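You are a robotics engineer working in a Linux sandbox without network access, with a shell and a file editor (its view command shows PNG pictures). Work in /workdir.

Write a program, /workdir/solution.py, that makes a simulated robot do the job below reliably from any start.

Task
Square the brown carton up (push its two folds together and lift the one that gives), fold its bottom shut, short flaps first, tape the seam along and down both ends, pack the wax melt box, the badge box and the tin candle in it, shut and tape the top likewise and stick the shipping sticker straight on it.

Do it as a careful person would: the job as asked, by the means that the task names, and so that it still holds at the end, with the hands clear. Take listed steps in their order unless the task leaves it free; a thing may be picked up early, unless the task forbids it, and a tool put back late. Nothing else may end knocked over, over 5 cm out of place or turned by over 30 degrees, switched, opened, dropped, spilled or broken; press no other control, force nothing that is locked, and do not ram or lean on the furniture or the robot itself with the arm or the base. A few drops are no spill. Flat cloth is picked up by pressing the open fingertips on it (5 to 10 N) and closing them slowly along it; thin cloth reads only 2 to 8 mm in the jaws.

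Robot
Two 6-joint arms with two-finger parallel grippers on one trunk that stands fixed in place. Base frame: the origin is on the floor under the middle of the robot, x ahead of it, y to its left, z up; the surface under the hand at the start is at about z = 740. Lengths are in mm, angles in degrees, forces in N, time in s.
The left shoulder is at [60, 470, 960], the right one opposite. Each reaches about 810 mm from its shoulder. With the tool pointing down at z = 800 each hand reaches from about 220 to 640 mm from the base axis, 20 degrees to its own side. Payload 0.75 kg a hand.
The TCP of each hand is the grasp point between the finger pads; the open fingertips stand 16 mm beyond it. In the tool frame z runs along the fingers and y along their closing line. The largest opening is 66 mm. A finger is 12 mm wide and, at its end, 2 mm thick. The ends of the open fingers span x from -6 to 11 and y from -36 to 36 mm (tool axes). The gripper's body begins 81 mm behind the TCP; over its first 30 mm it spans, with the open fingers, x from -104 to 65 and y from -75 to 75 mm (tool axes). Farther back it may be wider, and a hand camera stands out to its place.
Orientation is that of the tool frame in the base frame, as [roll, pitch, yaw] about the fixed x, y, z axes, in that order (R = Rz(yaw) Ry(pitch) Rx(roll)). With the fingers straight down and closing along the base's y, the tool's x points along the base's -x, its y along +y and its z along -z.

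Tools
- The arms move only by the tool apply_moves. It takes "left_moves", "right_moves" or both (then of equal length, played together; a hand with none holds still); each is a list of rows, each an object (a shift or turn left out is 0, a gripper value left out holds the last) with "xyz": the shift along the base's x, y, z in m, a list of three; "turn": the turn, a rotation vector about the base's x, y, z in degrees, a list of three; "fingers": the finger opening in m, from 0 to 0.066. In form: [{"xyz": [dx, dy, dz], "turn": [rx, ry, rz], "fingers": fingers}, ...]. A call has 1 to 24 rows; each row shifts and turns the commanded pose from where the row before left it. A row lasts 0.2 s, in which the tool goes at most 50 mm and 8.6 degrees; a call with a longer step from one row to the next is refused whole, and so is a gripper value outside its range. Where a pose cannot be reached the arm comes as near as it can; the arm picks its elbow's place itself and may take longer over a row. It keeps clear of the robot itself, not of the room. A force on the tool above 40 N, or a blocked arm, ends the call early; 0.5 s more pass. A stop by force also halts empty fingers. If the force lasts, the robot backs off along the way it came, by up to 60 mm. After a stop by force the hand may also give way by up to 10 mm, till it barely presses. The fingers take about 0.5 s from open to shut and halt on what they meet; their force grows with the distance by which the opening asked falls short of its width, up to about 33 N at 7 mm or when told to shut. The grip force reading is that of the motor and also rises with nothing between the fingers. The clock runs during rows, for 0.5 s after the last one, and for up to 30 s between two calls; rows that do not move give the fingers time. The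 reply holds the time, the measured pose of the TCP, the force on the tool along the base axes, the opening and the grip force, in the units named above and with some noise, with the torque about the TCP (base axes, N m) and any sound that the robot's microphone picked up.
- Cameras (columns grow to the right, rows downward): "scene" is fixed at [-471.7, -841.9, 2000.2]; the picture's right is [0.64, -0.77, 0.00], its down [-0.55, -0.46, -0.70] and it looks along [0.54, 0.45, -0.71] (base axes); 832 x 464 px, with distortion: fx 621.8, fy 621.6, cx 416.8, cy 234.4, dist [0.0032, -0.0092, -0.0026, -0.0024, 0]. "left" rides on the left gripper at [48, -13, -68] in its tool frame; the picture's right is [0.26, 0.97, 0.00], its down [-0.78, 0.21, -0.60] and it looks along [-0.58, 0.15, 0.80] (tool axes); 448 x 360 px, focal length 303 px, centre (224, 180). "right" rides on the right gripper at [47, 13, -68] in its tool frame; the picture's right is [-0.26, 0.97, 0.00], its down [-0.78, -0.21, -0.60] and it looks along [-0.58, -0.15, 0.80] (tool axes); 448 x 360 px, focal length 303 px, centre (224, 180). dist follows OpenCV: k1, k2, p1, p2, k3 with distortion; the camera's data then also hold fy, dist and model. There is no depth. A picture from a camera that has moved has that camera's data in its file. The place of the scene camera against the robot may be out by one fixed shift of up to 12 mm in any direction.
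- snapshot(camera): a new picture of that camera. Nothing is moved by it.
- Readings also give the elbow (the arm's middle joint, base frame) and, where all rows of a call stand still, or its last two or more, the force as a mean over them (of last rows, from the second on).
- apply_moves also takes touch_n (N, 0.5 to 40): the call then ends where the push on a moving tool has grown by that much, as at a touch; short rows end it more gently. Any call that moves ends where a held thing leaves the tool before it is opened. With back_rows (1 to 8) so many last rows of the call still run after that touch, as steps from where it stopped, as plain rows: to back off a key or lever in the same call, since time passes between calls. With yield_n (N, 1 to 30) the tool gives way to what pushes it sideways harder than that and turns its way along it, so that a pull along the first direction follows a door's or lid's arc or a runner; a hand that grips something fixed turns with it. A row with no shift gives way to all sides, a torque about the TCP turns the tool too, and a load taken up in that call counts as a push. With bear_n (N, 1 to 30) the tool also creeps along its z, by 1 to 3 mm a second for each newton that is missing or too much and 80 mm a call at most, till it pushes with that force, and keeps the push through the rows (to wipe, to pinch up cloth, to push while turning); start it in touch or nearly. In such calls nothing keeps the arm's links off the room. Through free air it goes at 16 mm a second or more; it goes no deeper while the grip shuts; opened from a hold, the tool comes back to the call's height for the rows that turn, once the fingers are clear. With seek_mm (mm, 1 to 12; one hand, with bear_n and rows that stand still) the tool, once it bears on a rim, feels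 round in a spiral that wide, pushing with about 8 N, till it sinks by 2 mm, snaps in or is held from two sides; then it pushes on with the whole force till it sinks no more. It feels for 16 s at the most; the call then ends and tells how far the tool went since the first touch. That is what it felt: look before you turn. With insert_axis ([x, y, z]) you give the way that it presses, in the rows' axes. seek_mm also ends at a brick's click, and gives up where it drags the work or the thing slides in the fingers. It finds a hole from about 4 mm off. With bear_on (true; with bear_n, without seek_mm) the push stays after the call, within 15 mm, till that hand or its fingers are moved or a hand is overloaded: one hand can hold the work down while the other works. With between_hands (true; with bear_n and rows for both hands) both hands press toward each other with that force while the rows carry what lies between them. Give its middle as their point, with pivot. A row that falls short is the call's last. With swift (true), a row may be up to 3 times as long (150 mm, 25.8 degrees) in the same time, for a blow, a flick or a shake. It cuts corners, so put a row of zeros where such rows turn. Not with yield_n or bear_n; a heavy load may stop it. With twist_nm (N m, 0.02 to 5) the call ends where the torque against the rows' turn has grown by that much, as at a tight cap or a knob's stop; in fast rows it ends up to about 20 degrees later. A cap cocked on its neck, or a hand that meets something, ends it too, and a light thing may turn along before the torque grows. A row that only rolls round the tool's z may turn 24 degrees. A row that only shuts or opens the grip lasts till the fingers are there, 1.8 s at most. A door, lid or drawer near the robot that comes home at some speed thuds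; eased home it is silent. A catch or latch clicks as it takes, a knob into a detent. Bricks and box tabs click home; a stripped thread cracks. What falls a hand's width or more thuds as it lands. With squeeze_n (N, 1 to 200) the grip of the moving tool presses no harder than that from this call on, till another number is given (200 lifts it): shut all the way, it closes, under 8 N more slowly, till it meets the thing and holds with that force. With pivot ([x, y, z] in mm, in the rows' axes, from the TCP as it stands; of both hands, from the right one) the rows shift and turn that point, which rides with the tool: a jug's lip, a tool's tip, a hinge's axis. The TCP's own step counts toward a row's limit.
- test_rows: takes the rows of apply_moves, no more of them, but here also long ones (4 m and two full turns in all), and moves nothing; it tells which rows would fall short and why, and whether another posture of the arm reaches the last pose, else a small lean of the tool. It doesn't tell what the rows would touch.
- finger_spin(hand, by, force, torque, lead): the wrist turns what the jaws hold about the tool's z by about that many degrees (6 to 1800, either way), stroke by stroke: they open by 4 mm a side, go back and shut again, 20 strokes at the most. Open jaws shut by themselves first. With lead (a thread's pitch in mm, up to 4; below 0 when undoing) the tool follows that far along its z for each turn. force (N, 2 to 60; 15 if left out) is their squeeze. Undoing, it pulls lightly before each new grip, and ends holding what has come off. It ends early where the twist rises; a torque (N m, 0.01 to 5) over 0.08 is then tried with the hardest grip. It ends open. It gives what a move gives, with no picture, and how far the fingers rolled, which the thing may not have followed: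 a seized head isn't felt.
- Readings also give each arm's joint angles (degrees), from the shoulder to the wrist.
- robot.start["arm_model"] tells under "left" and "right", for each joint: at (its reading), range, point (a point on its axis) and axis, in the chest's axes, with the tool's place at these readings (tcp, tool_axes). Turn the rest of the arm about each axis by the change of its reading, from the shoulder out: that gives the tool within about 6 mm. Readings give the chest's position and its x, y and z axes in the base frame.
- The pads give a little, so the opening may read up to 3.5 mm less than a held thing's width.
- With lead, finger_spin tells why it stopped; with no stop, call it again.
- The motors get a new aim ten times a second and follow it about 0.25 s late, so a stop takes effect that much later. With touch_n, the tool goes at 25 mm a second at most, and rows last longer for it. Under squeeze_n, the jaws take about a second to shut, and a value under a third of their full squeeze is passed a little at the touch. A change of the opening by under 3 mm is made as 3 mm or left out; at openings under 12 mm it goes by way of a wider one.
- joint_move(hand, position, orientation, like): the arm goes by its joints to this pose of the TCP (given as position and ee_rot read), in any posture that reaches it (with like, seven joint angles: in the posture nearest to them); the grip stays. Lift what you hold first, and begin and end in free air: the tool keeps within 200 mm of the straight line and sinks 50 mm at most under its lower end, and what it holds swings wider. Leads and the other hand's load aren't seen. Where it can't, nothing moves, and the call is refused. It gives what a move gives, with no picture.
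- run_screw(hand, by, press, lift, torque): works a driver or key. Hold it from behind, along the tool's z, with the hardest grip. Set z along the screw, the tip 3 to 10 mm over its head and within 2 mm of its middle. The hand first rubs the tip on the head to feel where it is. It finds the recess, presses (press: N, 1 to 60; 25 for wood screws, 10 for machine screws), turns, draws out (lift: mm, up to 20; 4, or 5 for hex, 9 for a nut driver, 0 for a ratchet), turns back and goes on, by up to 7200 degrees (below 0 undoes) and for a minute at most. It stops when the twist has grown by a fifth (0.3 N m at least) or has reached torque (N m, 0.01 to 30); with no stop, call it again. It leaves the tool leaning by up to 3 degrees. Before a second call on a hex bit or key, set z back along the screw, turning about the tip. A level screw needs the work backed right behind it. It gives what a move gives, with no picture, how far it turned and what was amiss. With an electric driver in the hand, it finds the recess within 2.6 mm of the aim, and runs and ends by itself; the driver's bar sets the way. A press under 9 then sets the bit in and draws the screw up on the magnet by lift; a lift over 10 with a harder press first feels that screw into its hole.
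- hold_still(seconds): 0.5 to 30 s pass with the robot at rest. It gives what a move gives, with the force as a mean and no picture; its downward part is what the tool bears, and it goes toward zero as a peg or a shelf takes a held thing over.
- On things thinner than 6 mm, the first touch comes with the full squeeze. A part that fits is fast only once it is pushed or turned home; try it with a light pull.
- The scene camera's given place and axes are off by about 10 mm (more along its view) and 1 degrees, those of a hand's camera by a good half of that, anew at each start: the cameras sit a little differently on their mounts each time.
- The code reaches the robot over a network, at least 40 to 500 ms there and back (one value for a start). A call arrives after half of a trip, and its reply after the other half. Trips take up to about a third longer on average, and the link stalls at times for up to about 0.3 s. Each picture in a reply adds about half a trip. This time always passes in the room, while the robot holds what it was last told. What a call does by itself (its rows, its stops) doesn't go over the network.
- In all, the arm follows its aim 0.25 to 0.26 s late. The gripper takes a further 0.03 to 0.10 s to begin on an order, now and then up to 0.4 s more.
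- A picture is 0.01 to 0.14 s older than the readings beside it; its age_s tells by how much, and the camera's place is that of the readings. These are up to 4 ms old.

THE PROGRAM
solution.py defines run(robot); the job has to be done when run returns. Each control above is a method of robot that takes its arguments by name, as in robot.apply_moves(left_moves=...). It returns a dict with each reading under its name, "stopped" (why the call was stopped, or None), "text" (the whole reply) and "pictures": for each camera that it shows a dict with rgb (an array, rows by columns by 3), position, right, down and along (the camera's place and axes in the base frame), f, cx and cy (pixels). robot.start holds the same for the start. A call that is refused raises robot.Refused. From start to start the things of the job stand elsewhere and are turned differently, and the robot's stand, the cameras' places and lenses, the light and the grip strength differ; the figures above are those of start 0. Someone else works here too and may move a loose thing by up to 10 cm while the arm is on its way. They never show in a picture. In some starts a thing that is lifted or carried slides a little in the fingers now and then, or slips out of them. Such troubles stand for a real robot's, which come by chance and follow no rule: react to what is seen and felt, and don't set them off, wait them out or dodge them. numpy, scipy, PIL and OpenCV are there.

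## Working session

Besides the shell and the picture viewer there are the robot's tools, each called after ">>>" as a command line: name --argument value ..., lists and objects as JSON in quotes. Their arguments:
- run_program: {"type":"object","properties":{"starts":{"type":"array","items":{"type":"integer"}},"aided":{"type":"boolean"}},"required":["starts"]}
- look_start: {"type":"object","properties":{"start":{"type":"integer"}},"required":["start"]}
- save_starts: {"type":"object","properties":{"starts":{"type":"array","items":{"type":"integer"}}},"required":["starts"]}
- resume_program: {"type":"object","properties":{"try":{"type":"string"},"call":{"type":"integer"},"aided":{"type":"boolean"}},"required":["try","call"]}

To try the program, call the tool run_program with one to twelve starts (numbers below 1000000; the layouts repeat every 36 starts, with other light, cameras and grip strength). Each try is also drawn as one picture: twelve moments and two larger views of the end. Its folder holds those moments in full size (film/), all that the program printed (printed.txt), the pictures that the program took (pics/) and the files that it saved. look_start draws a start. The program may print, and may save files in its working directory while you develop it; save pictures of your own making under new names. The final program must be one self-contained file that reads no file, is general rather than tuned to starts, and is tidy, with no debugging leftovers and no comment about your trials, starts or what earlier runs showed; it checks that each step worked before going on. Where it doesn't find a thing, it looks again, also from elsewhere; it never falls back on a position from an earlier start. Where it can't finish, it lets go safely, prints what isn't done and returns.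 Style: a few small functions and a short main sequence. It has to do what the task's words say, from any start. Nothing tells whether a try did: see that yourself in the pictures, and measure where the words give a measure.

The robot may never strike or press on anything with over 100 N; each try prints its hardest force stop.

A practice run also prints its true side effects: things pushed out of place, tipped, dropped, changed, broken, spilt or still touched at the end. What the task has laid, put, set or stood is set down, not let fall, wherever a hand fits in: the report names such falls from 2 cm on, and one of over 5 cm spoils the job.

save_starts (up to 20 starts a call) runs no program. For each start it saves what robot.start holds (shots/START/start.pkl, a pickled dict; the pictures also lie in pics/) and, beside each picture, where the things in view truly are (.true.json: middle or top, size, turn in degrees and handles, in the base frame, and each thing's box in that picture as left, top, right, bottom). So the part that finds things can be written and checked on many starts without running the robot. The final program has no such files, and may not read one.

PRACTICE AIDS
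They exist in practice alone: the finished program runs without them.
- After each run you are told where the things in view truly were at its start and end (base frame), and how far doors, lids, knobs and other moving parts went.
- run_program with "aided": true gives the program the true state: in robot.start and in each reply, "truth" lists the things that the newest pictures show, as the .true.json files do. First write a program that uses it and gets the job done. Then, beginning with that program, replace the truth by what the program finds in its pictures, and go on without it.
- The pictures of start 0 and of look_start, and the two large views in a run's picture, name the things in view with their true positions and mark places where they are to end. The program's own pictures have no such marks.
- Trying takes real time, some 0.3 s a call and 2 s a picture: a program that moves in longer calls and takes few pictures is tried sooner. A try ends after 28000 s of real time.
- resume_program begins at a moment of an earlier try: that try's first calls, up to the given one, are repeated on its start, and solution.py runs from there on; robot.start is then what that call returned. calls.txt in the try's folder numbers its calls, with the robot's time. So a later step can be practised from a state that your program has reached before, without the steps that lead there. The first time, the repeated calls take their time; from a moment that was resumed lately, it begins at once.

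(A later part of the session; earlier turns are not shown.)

View /workdir/view/a.png

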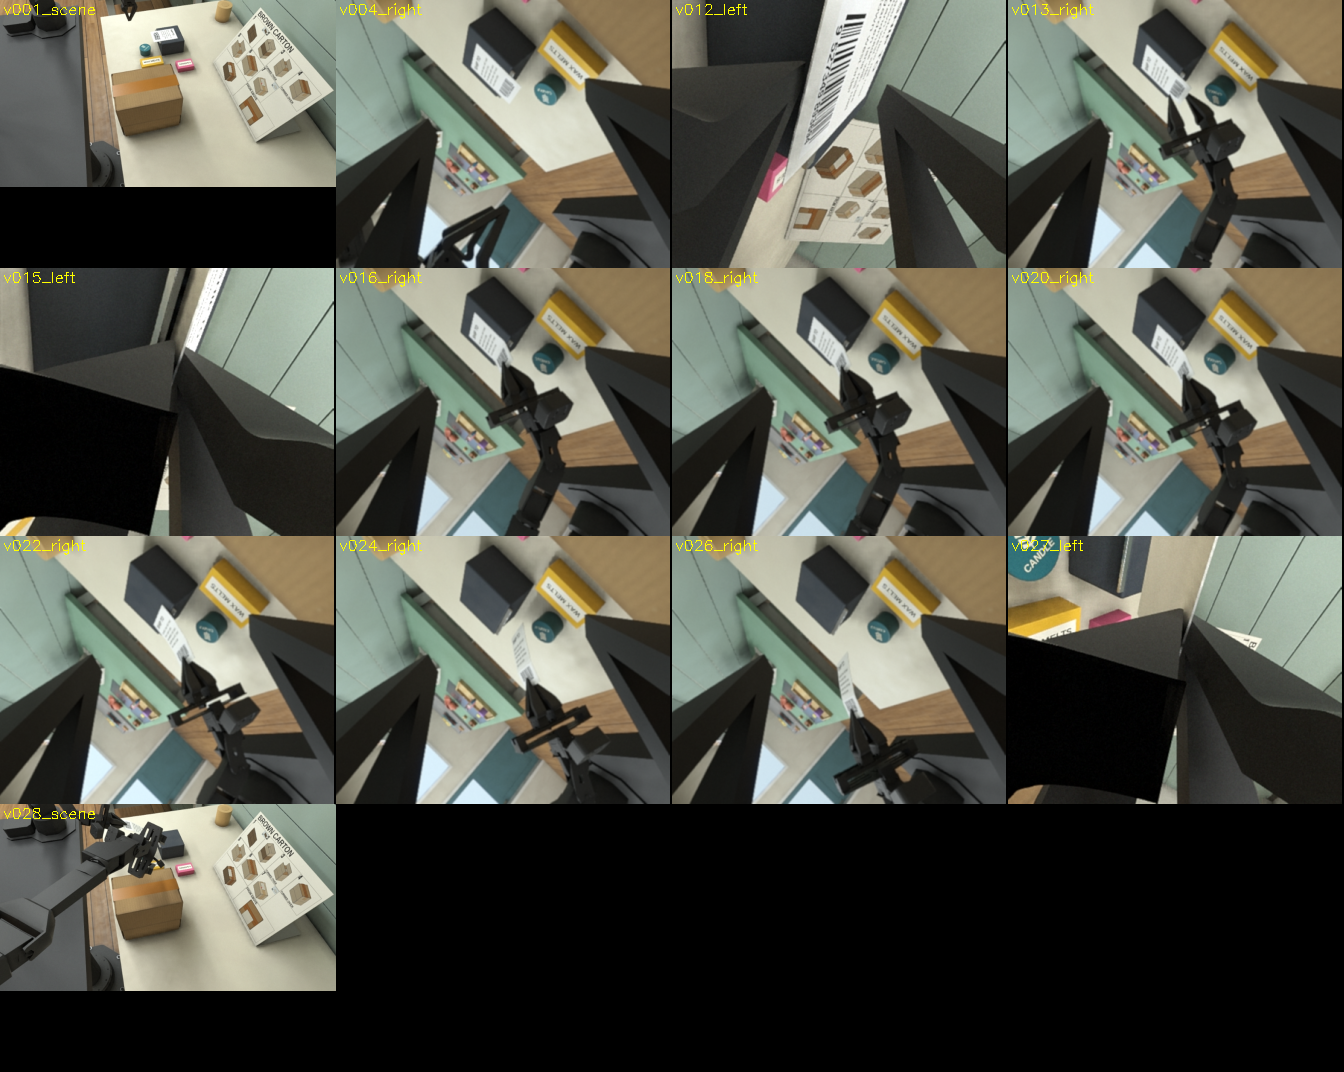

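```bash
cd /workdir && ls && ls tools && wc -l tools/base.py && cat tools/mk
```

```text
pics
runs
shots
solution.py
start0
tools
view
base.py
base_old.py
cal1.py
cal2.py
crop.py
e1.py
e10.py
e11.py
e12.py
e13.py
e14.py
e15.py
e16.py
e17.py
e18.py
e19.py
e2.py
e20.py
e21.py
e22.py
e23.py
e24.py
e25.py
e26.py
e27.py
e28.py
e29.py
e3.py
e30.py
e31.py
e32.py
e33.py
e34.py
e35.py
e36.py
e37.py
e38.py
e39.py
e4.py
e40.py
e41.py
e42.py
e43.py
e44.py
e45.py
e46.py
e47.py
e48.py
e49.py
e5.py
e50.py
e51.py
e52.py
e53.py
e6.py
e7.py
e8.py
e9.py
fric.py
fric2.py
kfit.py
layouts.py
lg
mk
o2.py
ortho.py
sheet.py
show.py
tp.py
vis.py
256 tools/base.py
#!/usr/bin/env python3
# usage: mk eN [run call]  builds solution.py, with the Bot's state at that call of that run
import sys,glob,pickle,base64,os
st=None
if len(sys.argv)>2:
    d=glob.glob(f'/workdir/runs/{sys.argv[2]}*')[0]; L=[l.split() for l in open(d+'/calls.txt') if l[0].isdigit()]
    call=int(sys.argv[3]) if len(sys.argv)>3 else int(L[-1][0]); t=float([l for l in L if int(l[0])==call][0][1])
    nxt=[float(l[1]) for l in L if int(l[0])>call]
    S=pickle.load(open(d+'/states.pkl','rb')); k=max(x for x in S if x<=t+.25); print('call',call,'time',t,'state of',k); st=base64.b64encode(S[k]).decode()
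open('/workdir/solution.py','w').write(f'STATE={st!r}\n'+open('/workdir/tools/base.py').read()+'\n'+open(f'/workdir/tools/{sys.argv[1]}.py').read())
```

```bash
cd /workdir && cat tools/base.py
```

```text
import numpy as np, cv2, json, time, pickle, base64
from scipy.spatial.transform import Rotation as Rot
np.set_printoptions(precision=1, suppress=True, linewidth=200)
UP=np.array([0,0,1.]); TABLE=740.
def A(*v): return np.array(v, float)
def unit(v): v=np.asarray(v,float); return v/np.linalg.norm(v)
def sind(a): return np.sin(np.radians(a))
def cosd(a): return np.cos(np.radians(a))
def rot(axis,deg): return Rot.from_rotvec(unit(axis)*np.radians(deg)).as_matrix()
def rotvec(R): return Rot.from_matrix(R).as_rotvec(degrees=True)
def frame(z, x=None, y=None):
    z=unit(z)
    if y is not None:
        y=unit(np.asarray(y,float)-z*np.dot(y,z)); x=np.cross(y,z)
    else:
        x=unit(np.asarray(x,float)-z*np.dot(x,z)); y=np.cross(z,x)
    return np.c_[x,y,z]
DOWN=frame([0,0,-1],x=[-1,0,0])
SIDE={'left':1,'right':-1}
STIFF=A(72,380,300,30,115,30)
LIM=A([-175,175],[-104,70],[2,178],[-175,175],[-105,126],[-175,175])
def fk(h,q):
    """q: six angles as read (without the dummy third)."""
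    s=SIDE[h]; Y=[0,1,0]; Z=[0,0,1]
    R=rot(Z,-s*q[0])@rot(Y,q[1]); p=A(60,470*s,960)+R@A(60,0,300); el=p
    R=R@rot(Y,q[2]); p=p+R@A(0,0,300); wr=p
    R=R@rot(Z,-s*q[3])@rot(Y,q[4])@rot(Z,-s*q[5])
    return p+R@A(0,0,200),R,el,wr
def ik(h,p,R):
    s=SIDE[h]; w=np.asarray(p)-200*R[:,2]-A(60,470*s,960)
    yaw=np.degrees(np.arctan2(w[1],w[0])); r=np.hypot(w[0],w[1]); d=np.linalg.norm(w); a=np.hypot(60,300)
    c=(d*d-a*a-300**2)/(2*a*300)
    if abs(c)>1: return []
    bend=np.degrees(np.arccos(c)); off=np.degrees(np.arctan2(60,300))
    up=np.degrees(np.arctan2(r,w[2])-np.arctan2(300*sind(bend),a+300*cosd(bend)))
    q2,q3=up-off,bend+off
    M=(rot([0,0,1],yaw)@rot([0,1,0],q2+q3)).T@R
    e=Rot.from_matrix(M).as_euler('ZYZ',degrees=True)
    wrap=lambda a:(a+180)%360-180
    return [A(-s*yaw,q2,q3,-s*e[0],e[1],-s*e[2]),A(-s*yaw,q2,q3,wrap(-s*e[0]+180),-e[1],wrap(-s*e[2]+180))]
def jac(h,q):
    p,R=fk(h,q)[:2]; J=np.zeros((6,6))
    for i in range(6):
        d=np.zeros(6); d[i]=.01; p2,R2=fk(h,q+d)[:2]
        J[:3,i]=(p2-p)/1000/np.radians(.01); J[3:,i]=rotvec(R2@R.T)/.01
    return J
def margin(q): return min((q-LIM[:,0]).min(),(LIM[:,1]-q).min())
LOG=None
def log(*a):
    global LOG
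    if LOG is None: LOG=open('log.txt','w')
    print(*a,file=LOG,flush=True)

def play_of(h,q):
    p,R,el,wr=fk(h,q); r=np.hypot(*((p+wr)/2-A(60,470*SIDE[h],0))[:2])/1000
    return A(0,2.4*r,.4,0,0,0),A(.12,.33+1.05*r,.3,.2,.25,.12)
def near_ik(h,p,R,q):
    S=ik(h,p,R)
    if not S: raise ValueError(f'out of reach {h} {p}')
    return min(S,key=lambda s:np.abs(s-q).sum())
def between(a,b,t): return a[0]+(b[0]-a[0])*t,Rot.from_rotvec(rotvec(b[1]@a[1].T)*t,degrees=True).as_matrix()@a[1]
def apart(a,b,step,turn): return int(max(1,np.ceil(max(np.linalg.norm(b[0]-a[0])/step,np.linalg.norm(rotvec(b[1]@a[1].T))/turn)-1e-6)))
class Bot:
    """Poses are those of the point between the fingertips."""
    def __init__(s, robot):
        s.r=robot; s.last=robot.start; s.n=0; s.hist=[]; s.shots=[]; s.T={}; s.note(robot.start)
        s.tool={h:A(0,0,16) for h in SIDE}; s.load={h:(0,np.zeros(3)) for h in SIDE}; s.aim={}; s.push={}; s.goal={}; s.qd={}; s.way={}; s.bias={}; s.anchor={}; s.run={}
        for h in SIDE: s.bias[h]=np.zeros(6); s.sync(h)
        s.states={}
        if STATE: s.__dict__.update(pickle.loads(base64.b64decode(STATE)))
    def keep(s):
        s.states[round(s.last['time'],1)]=pickle.dumps({k:v for k,v in s.__dict__.items() if k not in('r','last','n','hist','shots','states','T')})
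        pickle.dump(s.states,open('states.pkl','wb'))
    def sync(s,h):
        s.push[h]=np.zeros(3); q=s.q(h); s.qd[h]=q; s.anchor[h]=q.copy(); s.way[h]=np.zeros(6); s.run[h]=np.zeros(6); s.goal[h]=s.pose(h)
        s.aim[h]=fk(h,q-play_of(h,q)[0]-s.bias[h])[:2]
    def note(s,r):
        for t in r.get('truth') or []: s.T[t['name'].replace('brown carton ','')]=t
    def tcp(s,h): return np.array(s.last[h+'_position'],float), Rot.from_euler('xyz',s.last[h+'_ee_rot'],degrees=True).as_matrix()
    def pose(s,h): p,R=s.tcp(h); return p+16*R[:,2],R
    def at(s,h): return s.pose(h)[0]
    def q(s,h): return near_ik(h,*s.tcp(h),np.delete(s.last[h+'_joint angles'],2))
    def force(s,h): return np.array(s.last[h+'_contact_force'])
    def snap(s,cam,tag=''):
        r=s.r.snapshot(camera=cam); s.n+=1; s.note(r)
        pic=r['pictures'][cam]
        s.shots.append(dict(n=s.n,cam=cam,tag=tag,pic={k:v for k,v in pic.items() if k!='rgb'},last={k:v for k,v in s.last.items() if k not in('pictures','truth','text')},truth=r.get('truth')))
        cv2.imwrite(f'v{s.n:03d}_{cam}.png',pic['rgb'][...,::-1])
        pickle.dump(s.shots,open('shots.pkl','wb'))
        tr={t['name'].replace('brown carton ',''):t for t in r.get('truth') or []}
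        sh=lambda n:''.join(w[0] for w in n.split())
        c=tr.get('brown carton')
        log(f'  [{s.n}] snap',cam,tag,' '.join(sorted(f"{sh(n)}={t['now']:.0f}" for n,t in tr.items() if 'now' in t)), (c['centre'],c['yaw'],c['tilt']) if c else '')
        return pic
    def command(s,h,pose,F):
        q=near_ik(h,pose[0]-16*pose[1][:,2],pose[1],s.qd[h]); d=q-s.anchor[h]; m=np.abs(d)>.1
        s.run[h]=np.where(m,np.where(np.sign(d)==s.way[h],s.run[h],0)+np.abs(d),s.run[h])
        s.way[h]=np.where(m,np.sign(d),s.way[h]); s.anchor[h]=np.where(m,q,s.anchor[h]); s.qd[h]=q
        sag,hw=play_of(h,q)
        W=s.load[h][0]*UP; M=(np.cross(pose[1]@s.tool[h],F)+np.cross(pose[1]@s.load[h][1],W))/1000
        give=np.degrees(jac(h,q).T@np.r_[F+W,M]/STIFF) if F.any() or W.any() else 0
        return fk(h,q-sag-s.bias[h]+hw*s.way[h]+give)[:2]
    def play(s,paths,step=40,turn=7,tag='',free=False,quiet=False,**kw):
        rows={h:[] for h in paths}
        for i in range(len(next(iter(paths.values())))):
            to={h:(np.asarray(paths[h][i][0],float),paths[h][i][1]) for h in paths}
            F={h:np.asarray(paths[h][i][3],float) if len(paths[h][i])>3 else np.zeros(3) for h in paths}
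            n=max(max(apart(s.goal[h],to[h],step,turn),int(np.linalg.norm(F[h]-s.push[h])/3)) for h in paths)
            for k in range(1,n+1):
                aim={h:s.command(h,between(s.goal[h],to[h],k/n),s.push[h]+(F[h]-s.push[h])*k/n) for h in paths}
                m=max(apart(s.aim[h],aim[h],49,8.4) for h in paths)
                for h in paths:
                    row={'xyz':list((aim[h][0]-s.aim[h][0])/m/1000),'turn':list(rotvec(aim[h][1]@s.aim[h][1].T)/m)}
                    if len(paths[h][i])>2 and paths[h][i][2] is not None: row['fingers']=paths[h][i][2]/1000
                    rows[h]+=[row]*m; s.aim[h]=aim[h]
            s.goal.update(to); s.push.update(F)
        for i in range(0,len(next(iter(rows.values()))),24):
            s.last=s.r.apply_moves(**{h+'_moves':rows[h][i:i+24] for h in rows},**kw); s.n+=1
            st=s.last['stopped'] or ('short' if 'out of reach' in s.last['text'] else None)
            if st: break
        for h in paths: s.hist.append((h,s.aim[h],s.tcp(h),s.q(h),s.force(h),np.array(s.last[h+'_ft_torque']),st,tag))
        extra=[l for l in s.last['text'].split('\n') if not l.startswith(('left_','right_','chest','time','stops so')) and 'joints allow' not in l]
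        for h in paths:
            p,R=s.pose(h)
            if not quiet or st: log(f'[{s.n}]',tag,h[0],p,'e',p-s.goal[h][0],'F',np.round(s.force(h)).astype(int),'op',s.last[h+'_opening'],'q',np.round(s.q(h)).astype(int))
            if st: s.sync(h)
            elif free: s.bias[h]+=.7*(s.q(h)-s.qd[h])*(s.run[h]>.8)
        if st and 'measured one' in s.last['text']:
            for h in SIDE: s.sync(h)
        if extra: log('    ',' | '.join(extra)[:300])
        s.keep()
        return st
    def go(s,h,p=None,R=None,f=None,F=(0,0,0),**kw):
        return s.play({h:[(s.goal[h][0] if p is None else p,s.goal[h][1] if R is None else R,f,F)]},**kw)
    def by(s,h,d,**kw): return s.go(h,s.goal[h][0]+d,**kw)
    def grip(s,h,f,n=4,**kw): return s.play({h:[(*s.goal[h],f)]*n},tag='grip',**kw)
    def trim(s,h,tol=1.2,axis=None,n=3):
        for i in range(n):
            e=s.at(h)-s.goal[h][0]
            if (np.linalg.norm(e) if axis is None else abs(e@axis))<tol: break
            d=s.qd[h]-s.q(h); m=np.abs(d)>.12
            s.bias[h]-=np.where(m&(np.sign(d)==s.way[h]),d*.8,0); s.way[h]=np.where(m,np.sign(d),s.way[h])
            s.go(h,tag='trim',quiet=True)
        log('   trim',h[0],i,s.at(h)-s.goal[h][0])
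    def feel(s,h,d,reach,lag=3.5,step=2):
        d=unit(d)
        for i in range(int(reach/step)):
            if s.by(h,step*d,quiet=True): break
            if (s.goal[h][0]-s.at(h))@d>lag: break
        log(f'[{s.n}] feel',h[0],s.at(h),'e',s.at(h)-s.goal[h][0],'F',s.force(h))
        return s.at(h)
    def touch(s,hs,d,reach,step=1):
        """small steps along d until each hand stalls under a growing force; where they stand then"""
        d=unit(d); seen={h:[(s.at(h)@d,-s.force(h)@d)] for h in hs}; out={}
        for i in range(int(reach/step)):
            go=[h for h in hs if h not in out]
            if not go: break
            st=s.play({h:[(s.goal[h][0]+d*step,s.goal[h][1])] for h in go},quiet=True)
            for h in go:
                seen[h].append((s.at(h)@d,-s.force(h)@d)); x,f=np.array(seen[h]).T
                rise=f[-1]-np.median(f[:-2]) if i>1 else 0
                if st or rise>14 or rise>5.5 and x[-1]-x[-3]<.6*step:
                    out[h]=s.at(h); log(f'[{s.n}] touch',h[0],s.at(h),np.diff(x)[-6:],f[-6:])
        return out
    def jump(s,h,p,R,like=None):
        q=near_ik(h,p-16*R[:,2],R,s.qd[h] if like is None else like); a=fk(h,q-play_of(h,q)[0])[:2]
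        s.last=s.r.joint_move(hand=h,position=list(a[0]),orientation=list(Rot.from_matrix(a[1]).as_euler('xyz',degrees=True)),like=list(np.insert(q,2,0))); s.n+=1
        s.bias[h]=np.zeros(6); s.sync(h); s.aim[h]=a
        log(f'[{s.n}] jump',h,s.at(h),'e',s.at(h)-p,'q',np.round(s.q(h)).astype(int),s.last['stopped'] or ''); s.keep()
def best(h,p,Rs):
    sc=[max([margin(q) for q in ik(h,p-16*R[:,2],R)[:1]] or [-99]) for R in Rs]; log('margins',np.round(sc)); return Rs[int(np.argmax(sc))]
def view_pose(h,at,look,d,roll):
    s=SIDE[h]; look=unit(look); C=frame(look,x=roll)
    M=np.c_[unit([0.26*s,0.97,0]),unit([-.78,.21*s,-.6]),unit([-.58,.15*s,.8])]
    R=Rot.from_matrix(C@M.T).as_matrix(); p=at+d*.12*C[:,1]-d*look-R@A(48,-13*s,-68)
    return p+16*R[:,2],R
def look(b,h,at,lk,d,tag=''):
    c=[]
    for r in range(0,360,15):
        p,R=view_pose(h,at,lk,d,A(cosd(r),sind(r),.3*cosd(r+40)))
        S=ik(h,p-16*R[:,2],R)
        if S and p[2]>815 and (p-216*R[:,2])[2]>900 and (p-216*R[:,2])[0]>190: c.append((min(margin(S[0]),30)-abs(S[0][3])*.1-abs(S[0][5])*.03,r,p,R,S[0]))
    if not c: log('no view'); return
    _,r,p,R,q=max(c,key=lambda x:x[0]); b.jump(h,p,R,like=q); return b.snap(h,tag)
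def gunR(d,al):
    X=-d*cosd(al)-UP*sind(al); Y=-d*sind(al)+UP*cosd(al); return np.c_[X,Y,np.cross(X,Y)]
def gun_grasp(lean=0,sx=1,gx=-185):
    return A(gx,33.5,-15),frame(A(sind(lean),0,-cosd(lean)),x=A(sx,0,0))
def held(G,p,R): return p+R@G[0],R@G[1]
def truth_box(b,snap='scene',tag=''):
    """body frame of the carton: origin in the middle of the front wall's inner face; axes u,v,n"""
    b.T={}; T=b.T
    for cam in [snap]+[c for c in ('scene','right','left') if c!=snap]:
        b.snap(cam,tag)
        if any(n in T for n in ('left wall','right wall','back wall')) and sum('flap' in n for n in T)>=3: break
    else:
        log('   box not seen'); return getattr(b,'B',None)
    th=[T[n]['now'] if n!='back wall' else 180-T[n]['now'] for n in ('left wall','right wall','back wall') if n in T][0]
    e=A(cosd(th),0,sind(th)); H=[A(-105,0,0),A(105,0,0),A(105,0,0)+150*e,A(-105,0,0)+150*e]; M=[];W=[]; fl={}
    for k,n in enumerate(['front','right','back','left']):
        d=unit(H[(k+1)%4]-H[k]); c=(H[k]+H[(k+1)%4])/2+1.75*np.cross([0,1,0],d); key='brown carton' if k==0 else n+' wall'
        if key in T: M.append(c); W.append(T[key]['centre'])
        for end,sg in (('top',1),('bottom',-1)):
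            t=T.get(f'{n} {end} flap')
            if t: M.append(c+sg*A(0,(51,47)[k%2],0)); W.append(t['pivot']); fl[n+' '+end]=t['now']
    M=np.array(M);W=np.array(W); R=Rot.align_vectors(W-W.mean(0),M-M.mean(0))[0].as_matrix(); o=W.mean(0)-R@M.mean(0)
    c=o+R@(75*e)
    log('   box o',o,'c',c,'u az %.1f'%np.degrees(np.arctan2(R[1,0],R[0,0])),'uz %.2f vz %.2f'%(R[2,0],R[2,1]),'th',th)
    b.B=dict(o=o,R=R,th=th,c=c,flaps=fl); return b.B
def az(a): return A(cosd(a),sind(a),0)

def trace(h,poses,q=None):
    """smallest joint margin along the poses, and the joint path, for the better wrist branch"""
    out=[]
    for q0 in (ik(h,poses[0][0]-16*poses[0][1][:,2],poses[0][1]) if q is None else [q]):
        Q=[q0]
        for a,c in zip(poses,poses[1:]):
            n=apart(a,c,30,10)
            for k in range(1,n+1):
                p,R=between(a,c,k/n); S=ik(h,p-16*R[:,2],R)
                if not S: Q.append(LIM[:,1]+99); break
                S=[Q[-1]+(x-Q[-1]+180)%360-180 for x in S]; Q.append(min(S,key=lambda x:np.abs(x-Q[-1]).sum()))
        out.append((min(margin(x) for x in Q),np.array(Q)))
    return max(out,key=lambda x:x[0]) if out else (-999,None)

GG=gun_grasp(0,-1,-191)
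def gun_in_hand(b):
    b.tool['right']=GG[1].T@(-GG[0])+A(0,0,16); b.load['right']=(4,GG[1].T@(A(-115,50,0)-GG[0])+A(0,0,16))
def gunlog(b,cam='scene'):
    b.T={}; b.snap(cam); t=b.T.get('red tape gun')
    p,R=b.pose('right'); Rg=R@GG[1].T; o=p-Rg@GG[0]
    log('   read roller',o,'centre',o+Rg@A(-141.5,50.5,0),'X',Rg[:,0]*100)
    if t: log('   true centre',t['centre'],'X',unit(np.array(t['centre'])-t['handles'][0])*100 if 'handles' in t else '',t['yaw'],t['tilt'],[(k,v) for k,v in t.items() if k not in('name','centre','size','yaw','tilt','foot_top_z','handles','box')])
    for n,t in b.T.items():
        if 'tape' in n and 'gun' not in n: log('   ',t)
GUNPTS=np.array([[x,y,z] for z in (-29,27) for x,y in [(12.5*cosd(a),12.5*sind(a)) for a in range(0,360,30)]+[(-108.5+53.5*cosd(a),59.5+53.5*sind(a)) for a in range(0,360,30)]]+[[-187,18,-29],[-187,72,-29],[-294,33,-15]])
def raise_path(G,o,Rg,Rup,shift=np.zeros(3),n=10):
    """hand poses that raise the lying gun (roller at o) with its lowest point on the table"""
    out=[]; g0=o+Rg@G[0]
    for t in np.linspace(0,1,n+1):
        R=between((o,Rg),(o,Rup),t)[1]; r=g0+shift*t-R@G[0]
        r[2]=TABLE-(GUNPTS@R.T)[:,2].min()+2*min(1,t*4)+30*max(0,t-.6)/.4
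        out.append(held(G,r,R))
    return out
def true_gun(t,Rg):
    from scipy.optimize import least_squares
    hv=np.array(t['handles'][0])-t['centre']
    def f(x):
        R=Rot.from_rotvec(x,degrees=True).as_matrix()@Rg
        return np.r_[R@A(-89,-17,0)-hv,np.degrees(np.arccos(R[2,2]))-t['tilt'],x*.1]
    R=Rot.from_rotvec(least_squares(f,np.zeros(3)).x,degrees=True).as_matrix()@Rg
    return t['centre']+R@A(141.5,-50.5,0),R
def see_gun(b,cams=('left','scene','right')):
    for cam in cams:
        b.T={}; b.snap(cam); t=b.T.get('red tape gun')
        if t: return true_gun(t,b.pose('right')[1]@GG[1].T)
```

```bash
cd /workdir/tools && for f in e22 e26 e27 e30 e31; do echo "#### $f"; cat $f.py; done
```

```text
#### e22
def run(robot):
    b=Bot(robot)
    b.go('right',A(380,-420,900),DOWN,66,free=True)
    def where():
        B=truth_box(b); u,v=B['R'][:,0],B['R'][:,1]; o=B['o']*A(1,1,0)+TABLE*UP
        return u,v,lambda a,c,z:o+a*u+c*v+z*UP
    u,v,P=where(); L=28
    RL=frame(sind(L)*u-cosd(L)*UP,x=-v); RR=frame(-sind(L)*u-cosd(L)*UP,x=-v)
    b.play({'left':[(P(-118,0,70),RL,0)],'right':[(P(270,0,70),RR,0)]},free=True,quiet=True)
    b.play({'left':[(P(-118,0,10),RL,0)],'right':[(P(270,0,10),RR,0)]},free=True,quiet=True)
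    Z={h:p[2]-TABLE+.5 for h,p in b.touch(SIDE,-UP,25).items()}
    RS={'left':RL,'right':RR}; U={'left':-106,'right':256}; want={'left':Z['left']+3.3-4*sind(L),'right':Z['right']+7.9-4*sind(L)}; z=dict(want)
    for i in range(4):
        b.play({h:[(P(U[h]-SIDE[h]*16,0,want[h]+8),RS[h]),(P(U[h]-SIDE[h]*8,0,z[h]),RS[h]),(P(U[h],0,z[h]),RS[h],0,3*SIDE[h]*u)] for h in SIDE},step=4,tag='seat')
        e={h:b.at(h)[2]-TABLE-want[h] for h in SIDE}; log('   e',e)
        if max(map(abs,e.values()))<.6: break
        for h in SIDE: z[h]-=e[h]
    p0={h:b.at(h) for h in SIDE}
    for F in (7,11,15,19):
        b.play({h:[(p0[h],RS[h],0,SIDE[h]*F*u)] for h in SIDE},step=6,tag=f'push{F}')
        if max(np.linalg.norm(b.at(h)-p0[h]) for h in SIDE)>12: truth_box(b); return
    truth_box(b)
    pl,pr=b.at('left'),b.at('right'); dr=0
    for t in [6,10,16,24,32,40,50,60,68,76,84,92,100,108,116,124,112,100,92]:
        r=cosd(t)*u+sind(t)*UP; tg=-sind(t)*u+cosd(t)*UP
        S=np.interp(t,[8,35,60,95,125],[20,12,9,8,3]); M=2.5*min(1,(t-2)/35)
        F=M*tg-S*r
        mv={'right':[(pr+(150+dr)*r-150*(cosd(2)*u+sind(2)*UP),RR,0,F)]}
        if t<=76: mv['left']=[(pl,RL,0,-(F@u)*u)]
        elif t==84: b.go('left',pl-30*u+5*UP); b.by('left',-60*u+140*UP)
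        b.play(mv,step=6,tag=f'th{t}')
        dr+=.6*(b.at('right')-b.goal['right'][0])@r
        if t in(10,32,60,76,84,100,124,92): truth_box(b)
    b.by('right',20*u+30*UP); truth_box(b)
    robot.hold_still(seconds=20); truth_box(b)
    pickle.dump(b.hist,open('hist.pkl','wb'))
#### e26
def run(robot):
    b=Bot(robot)
    B=truth_box(b); u=unit(B['R'][:,0]*A(1,1,0)); H=B['o']+105*u; R=b.pose('right')[1]
    for t in (138,146,154,160):
        b.go('right',H+140*(cosd(t)*u+sind(t)*UP)+4*(sind(t)*u-cosd(t)*UP),step=6,tag=f'th{t}'); truth_box(b)
    robot.hold_still(seconds=5)
    for t in (146,130,115,100,88):
        b.go('right',H+140*(cosd(t)*u+sind(t)*UP)+4*(sind(t)*u-cosd(t)*UP),step=8,tag=f'th{t}')
    truth_box(b)
    b.by('right',60*u+30*UP); truth_box(b)
    robot.hold_still(seconds=20); truth_box(b)
#### e27
def run(robot):
    b=Bot(robot)
    b.by('right',A(0,-40,60),f=60,free=True)
    B=truth_box(b); u=B['R'][:,0]; c0=B['c'].copy(); a0=np.degrees(np.arctan2(u[1],u[0])); th=B['th']
    be,ga,sag=48,15,7; c1=A(345,-120,0); a1=-62
    g=A(75*cosd(th)+105-58,-126+24,75*sind(th)+1.7)
    z=A(-sind(be),cosd(be),0); G=frame(z,x=-np.cross([0,0,1],z))
    def pose(t,up=0):
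        u=az(a0+(a1-a0)*t); ph=90*t
        M=rot(u,-ph)@np.c_[u,np.cross(UP,u),UP]
        c=c0+(c1-c0)*t; c[2]=740+126*sind(ph)+(75*sind(th)+3.5)*cosd(ph)+up
        R=rot(u,-max(sag,ga-ph))@M@G
        return c+M@(g+A(0,0,50*sind(sag)*min(1,t*5))),R
    P=[pose(t,20*min(1,t*3)) for t in np.linspace(0,1,10)]
    m,Q=trace('right',P); log(m,Q[0])
    p,R=P[0]
    b.go('right',A(380,-250,1040)); b.jump('right',p-50*R[:,2]+130*UP,R,like=Q[0]); truth_box(b); b.go('right',p-55*R[:,2],R,60,free=True); truth_box(b); b.snap('right')
    b.go('right',p,R,40,step=15); truth_box(b)
    b.grip('right',0); truth_box(b)
    b.play({'right':P[1:]},step=20,turn=6,tag='carry'); truth_box(b)
    b.touch(['right'],-UP,50,step=2); truth_box(b)
    b.grip('right',28); truth_box(b)
    b.by('right',50*UP,step=20); B=truth_box(b)
    u=unit(B['R'][:,0]*A(1,1,0)); w=np.cross(UP,u); c=B['c']*A(1,1,0)+913*UP; L=35
    RS={h:frame(s*u*sind(L)-UP*cosd(L),x=s*u) for h,s in SIDE.items()}
    def at(h,ph,r=55,off=5): s=SIDE[h]; return c-s*u*105+r*(s*u*sind(ph)+UP*cosd(ph))+off*(-s*u*cosd(ph)+UP*sind(ph))
    for h in ('left','right'):
        p=at(h,0,off=35)+70*UP; m,Q=trace(h,[(p,RS[h])]+[(at(h,a),RS[h]) for a in (0,45,90,130)]); log(h,m,Q[0]); b.jump(h,p,RS[h],like=Q[0])
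    b.play({h:[(at(h,0,off=30),RS[h],0)] for h in SIDE},free=True); truth_box(b)
    b.play({h:[(at(h,0),RS[h],0)] for h in SIDE},step=8); truth_box(b)
    for a in (20,40,60,80,90):
        b.play({h:[(at(h,a-10),RS[h]),(at(h,a),RS[h])] for h in SIDE},step=8,tag=f'ph{a}'); truth_box(b)
    b.snap('left'); b.snap('right')
#### e30
def run(robot):
    b=Bot(robot); B=truth_box(b)
    u=unit(B['R'][:,0]*A(1,1,0)); w=np.cross(UP,u); c=B['c']*A(1,1,0)+913*UP
    def at(h,ph,r=55,off=4,d=u,half=105): s=SIDE[h]; return c-s*d*half+r*(s*d*sind(ph)+UP*cosd(ph))+off*(-s*d*cosd(ph)+UP*sind(ph))
    RS=lambda h,L:frame(SIDE[h]*u*sind(L)-UP*cosd(L),x=SIDE[h]*u)
    b.play({h:[(at(h,70,r=50,off=14),RS(h,35)),(at(h,70,r=36,off=14),RS(h,35)),(at(h,85,r=36),RS(h,35))] for h in SIDE},step=8); truth_box(b)
    for a,L in ((105,35),(120,35),(135,30),(150,25),(165,20)):
        b.play({h:[(at(h,a-7,r=36,off=6),RS(h,L)),(at(h,a,r=36,off=6),RS(h,L))] for h in SIDE},step=8,tag=f'ph{a}'); truth_box(b)
    robot.hold_still(seconds=15); truth_box(b)
    b.play({h:[(at(h,a,r=36,off=6),RS(h,30)) for a in (140,120,100,85,70,50)]+[(at(h,50)+A(0,40*SIDE[h],90),RS(h,35))] for h in SIDE},step=8); B=truth_box(b)
    robot.hold_still(seconds=15); truth_box(b)
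#### e31
def run(robot):
    b=Bot(robot); B=truth_box(b)
    u=unit(B['R'][:,0]*A(1,1,0)); a0=np.degrees(np.arctan2(u[1],u[0])); c0=B['c']*A(1,1,0)+970*UP; c1=A(385,-70,970)
    def pose(t,sx): u=az(a0*(1-t)); return c0+(c1-c0)*t-76.7*np.cross(UP,u),frame(-UP,x=sx*u)
    m,Q,sx=max([(*trace('right',[pose(t,sx) for t in (0,.3,.6,1)]),sx) for sx in (1,-1)],key=lambda x:x[0]); log(m,Q[0],Q[-1])
    b.by('left',A(0,120,20)); b.by('right',A(0,-30,40),f=50)
    p,R=pose(0,sx); b.go('right',p+70*UP,R,50,free=True); b.go('right',p,step=20,free=True); b.grip('right',0); truth_box(b)
    b.play({'right':[(pose(t,sx)[0]+3*UP,pose(t,sx)[1]) for t in (0,.2,.4,.6,.8,1)]+[pose(1,sx)]},step=15,turn=6); truth_box(b)
    b.grip('right',40); b.by('right',50*UP); B=truth_box(b)
    u=unit(B['R'][:,0]*A(1,1,0)); w=np.cross(UP,u); c=B['c']*A(1,1,0)+917*UP
    def at(h,ph,r=58,off=7): s=SIDE[h]; return c+s*w*75+r*(-s*w*sind(ph)+UP*cosd(ph))+off*(s*w*cosd(ph)+UP*sind(ph))
    RS={h:frame(-s*w*sind(35)-UP*cosd(35),x=-s*w) for h,s in SIDE.items()}
    for h in SIDE:
        p=at(h,0,off=35)+60*UP; m,Q=trace(h,[(p,RS[h])]+[(at(h,a),RS[h]) for a in (0,45,90)]); log(h,m,Q[0],b.q(h)); b.go(h,p,RS[h],0)
    b.play({h:[(at(h,0,off=25),RS[h],0)] for h in SIDE},free=True); truth_box(b)
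    F={h:0 for h in SIDE}
    for a in (0,8,16,28,40,52,64,76,88):
        n={h:-s*w*cosd(a)-UP*sind(a) for h,s in SIDE.items()}
        b.play({h:[(at(h,a),RS[h],0,n[h]*(min(7,a/2)+F[h]))] for h in SIDE},step=8,tag=f'ph{a}')
        for h in SIDE: F[h]=np.clip(F[h]+.3*(b.goal[h][0]-b.at(h))@n[h],-4,7)
        if a in (16,40,64,88): truth_box(b)
    robot.hold_still(seconds=15)
    b.play({h:[(at(h,a,off=9),RS[h]) for a in (75,60,45,30)]+[(at(h,30)+A(0,40*SIDE[h],70),RS[h])] for h in SIDE},step=10); truth_box(b)
```

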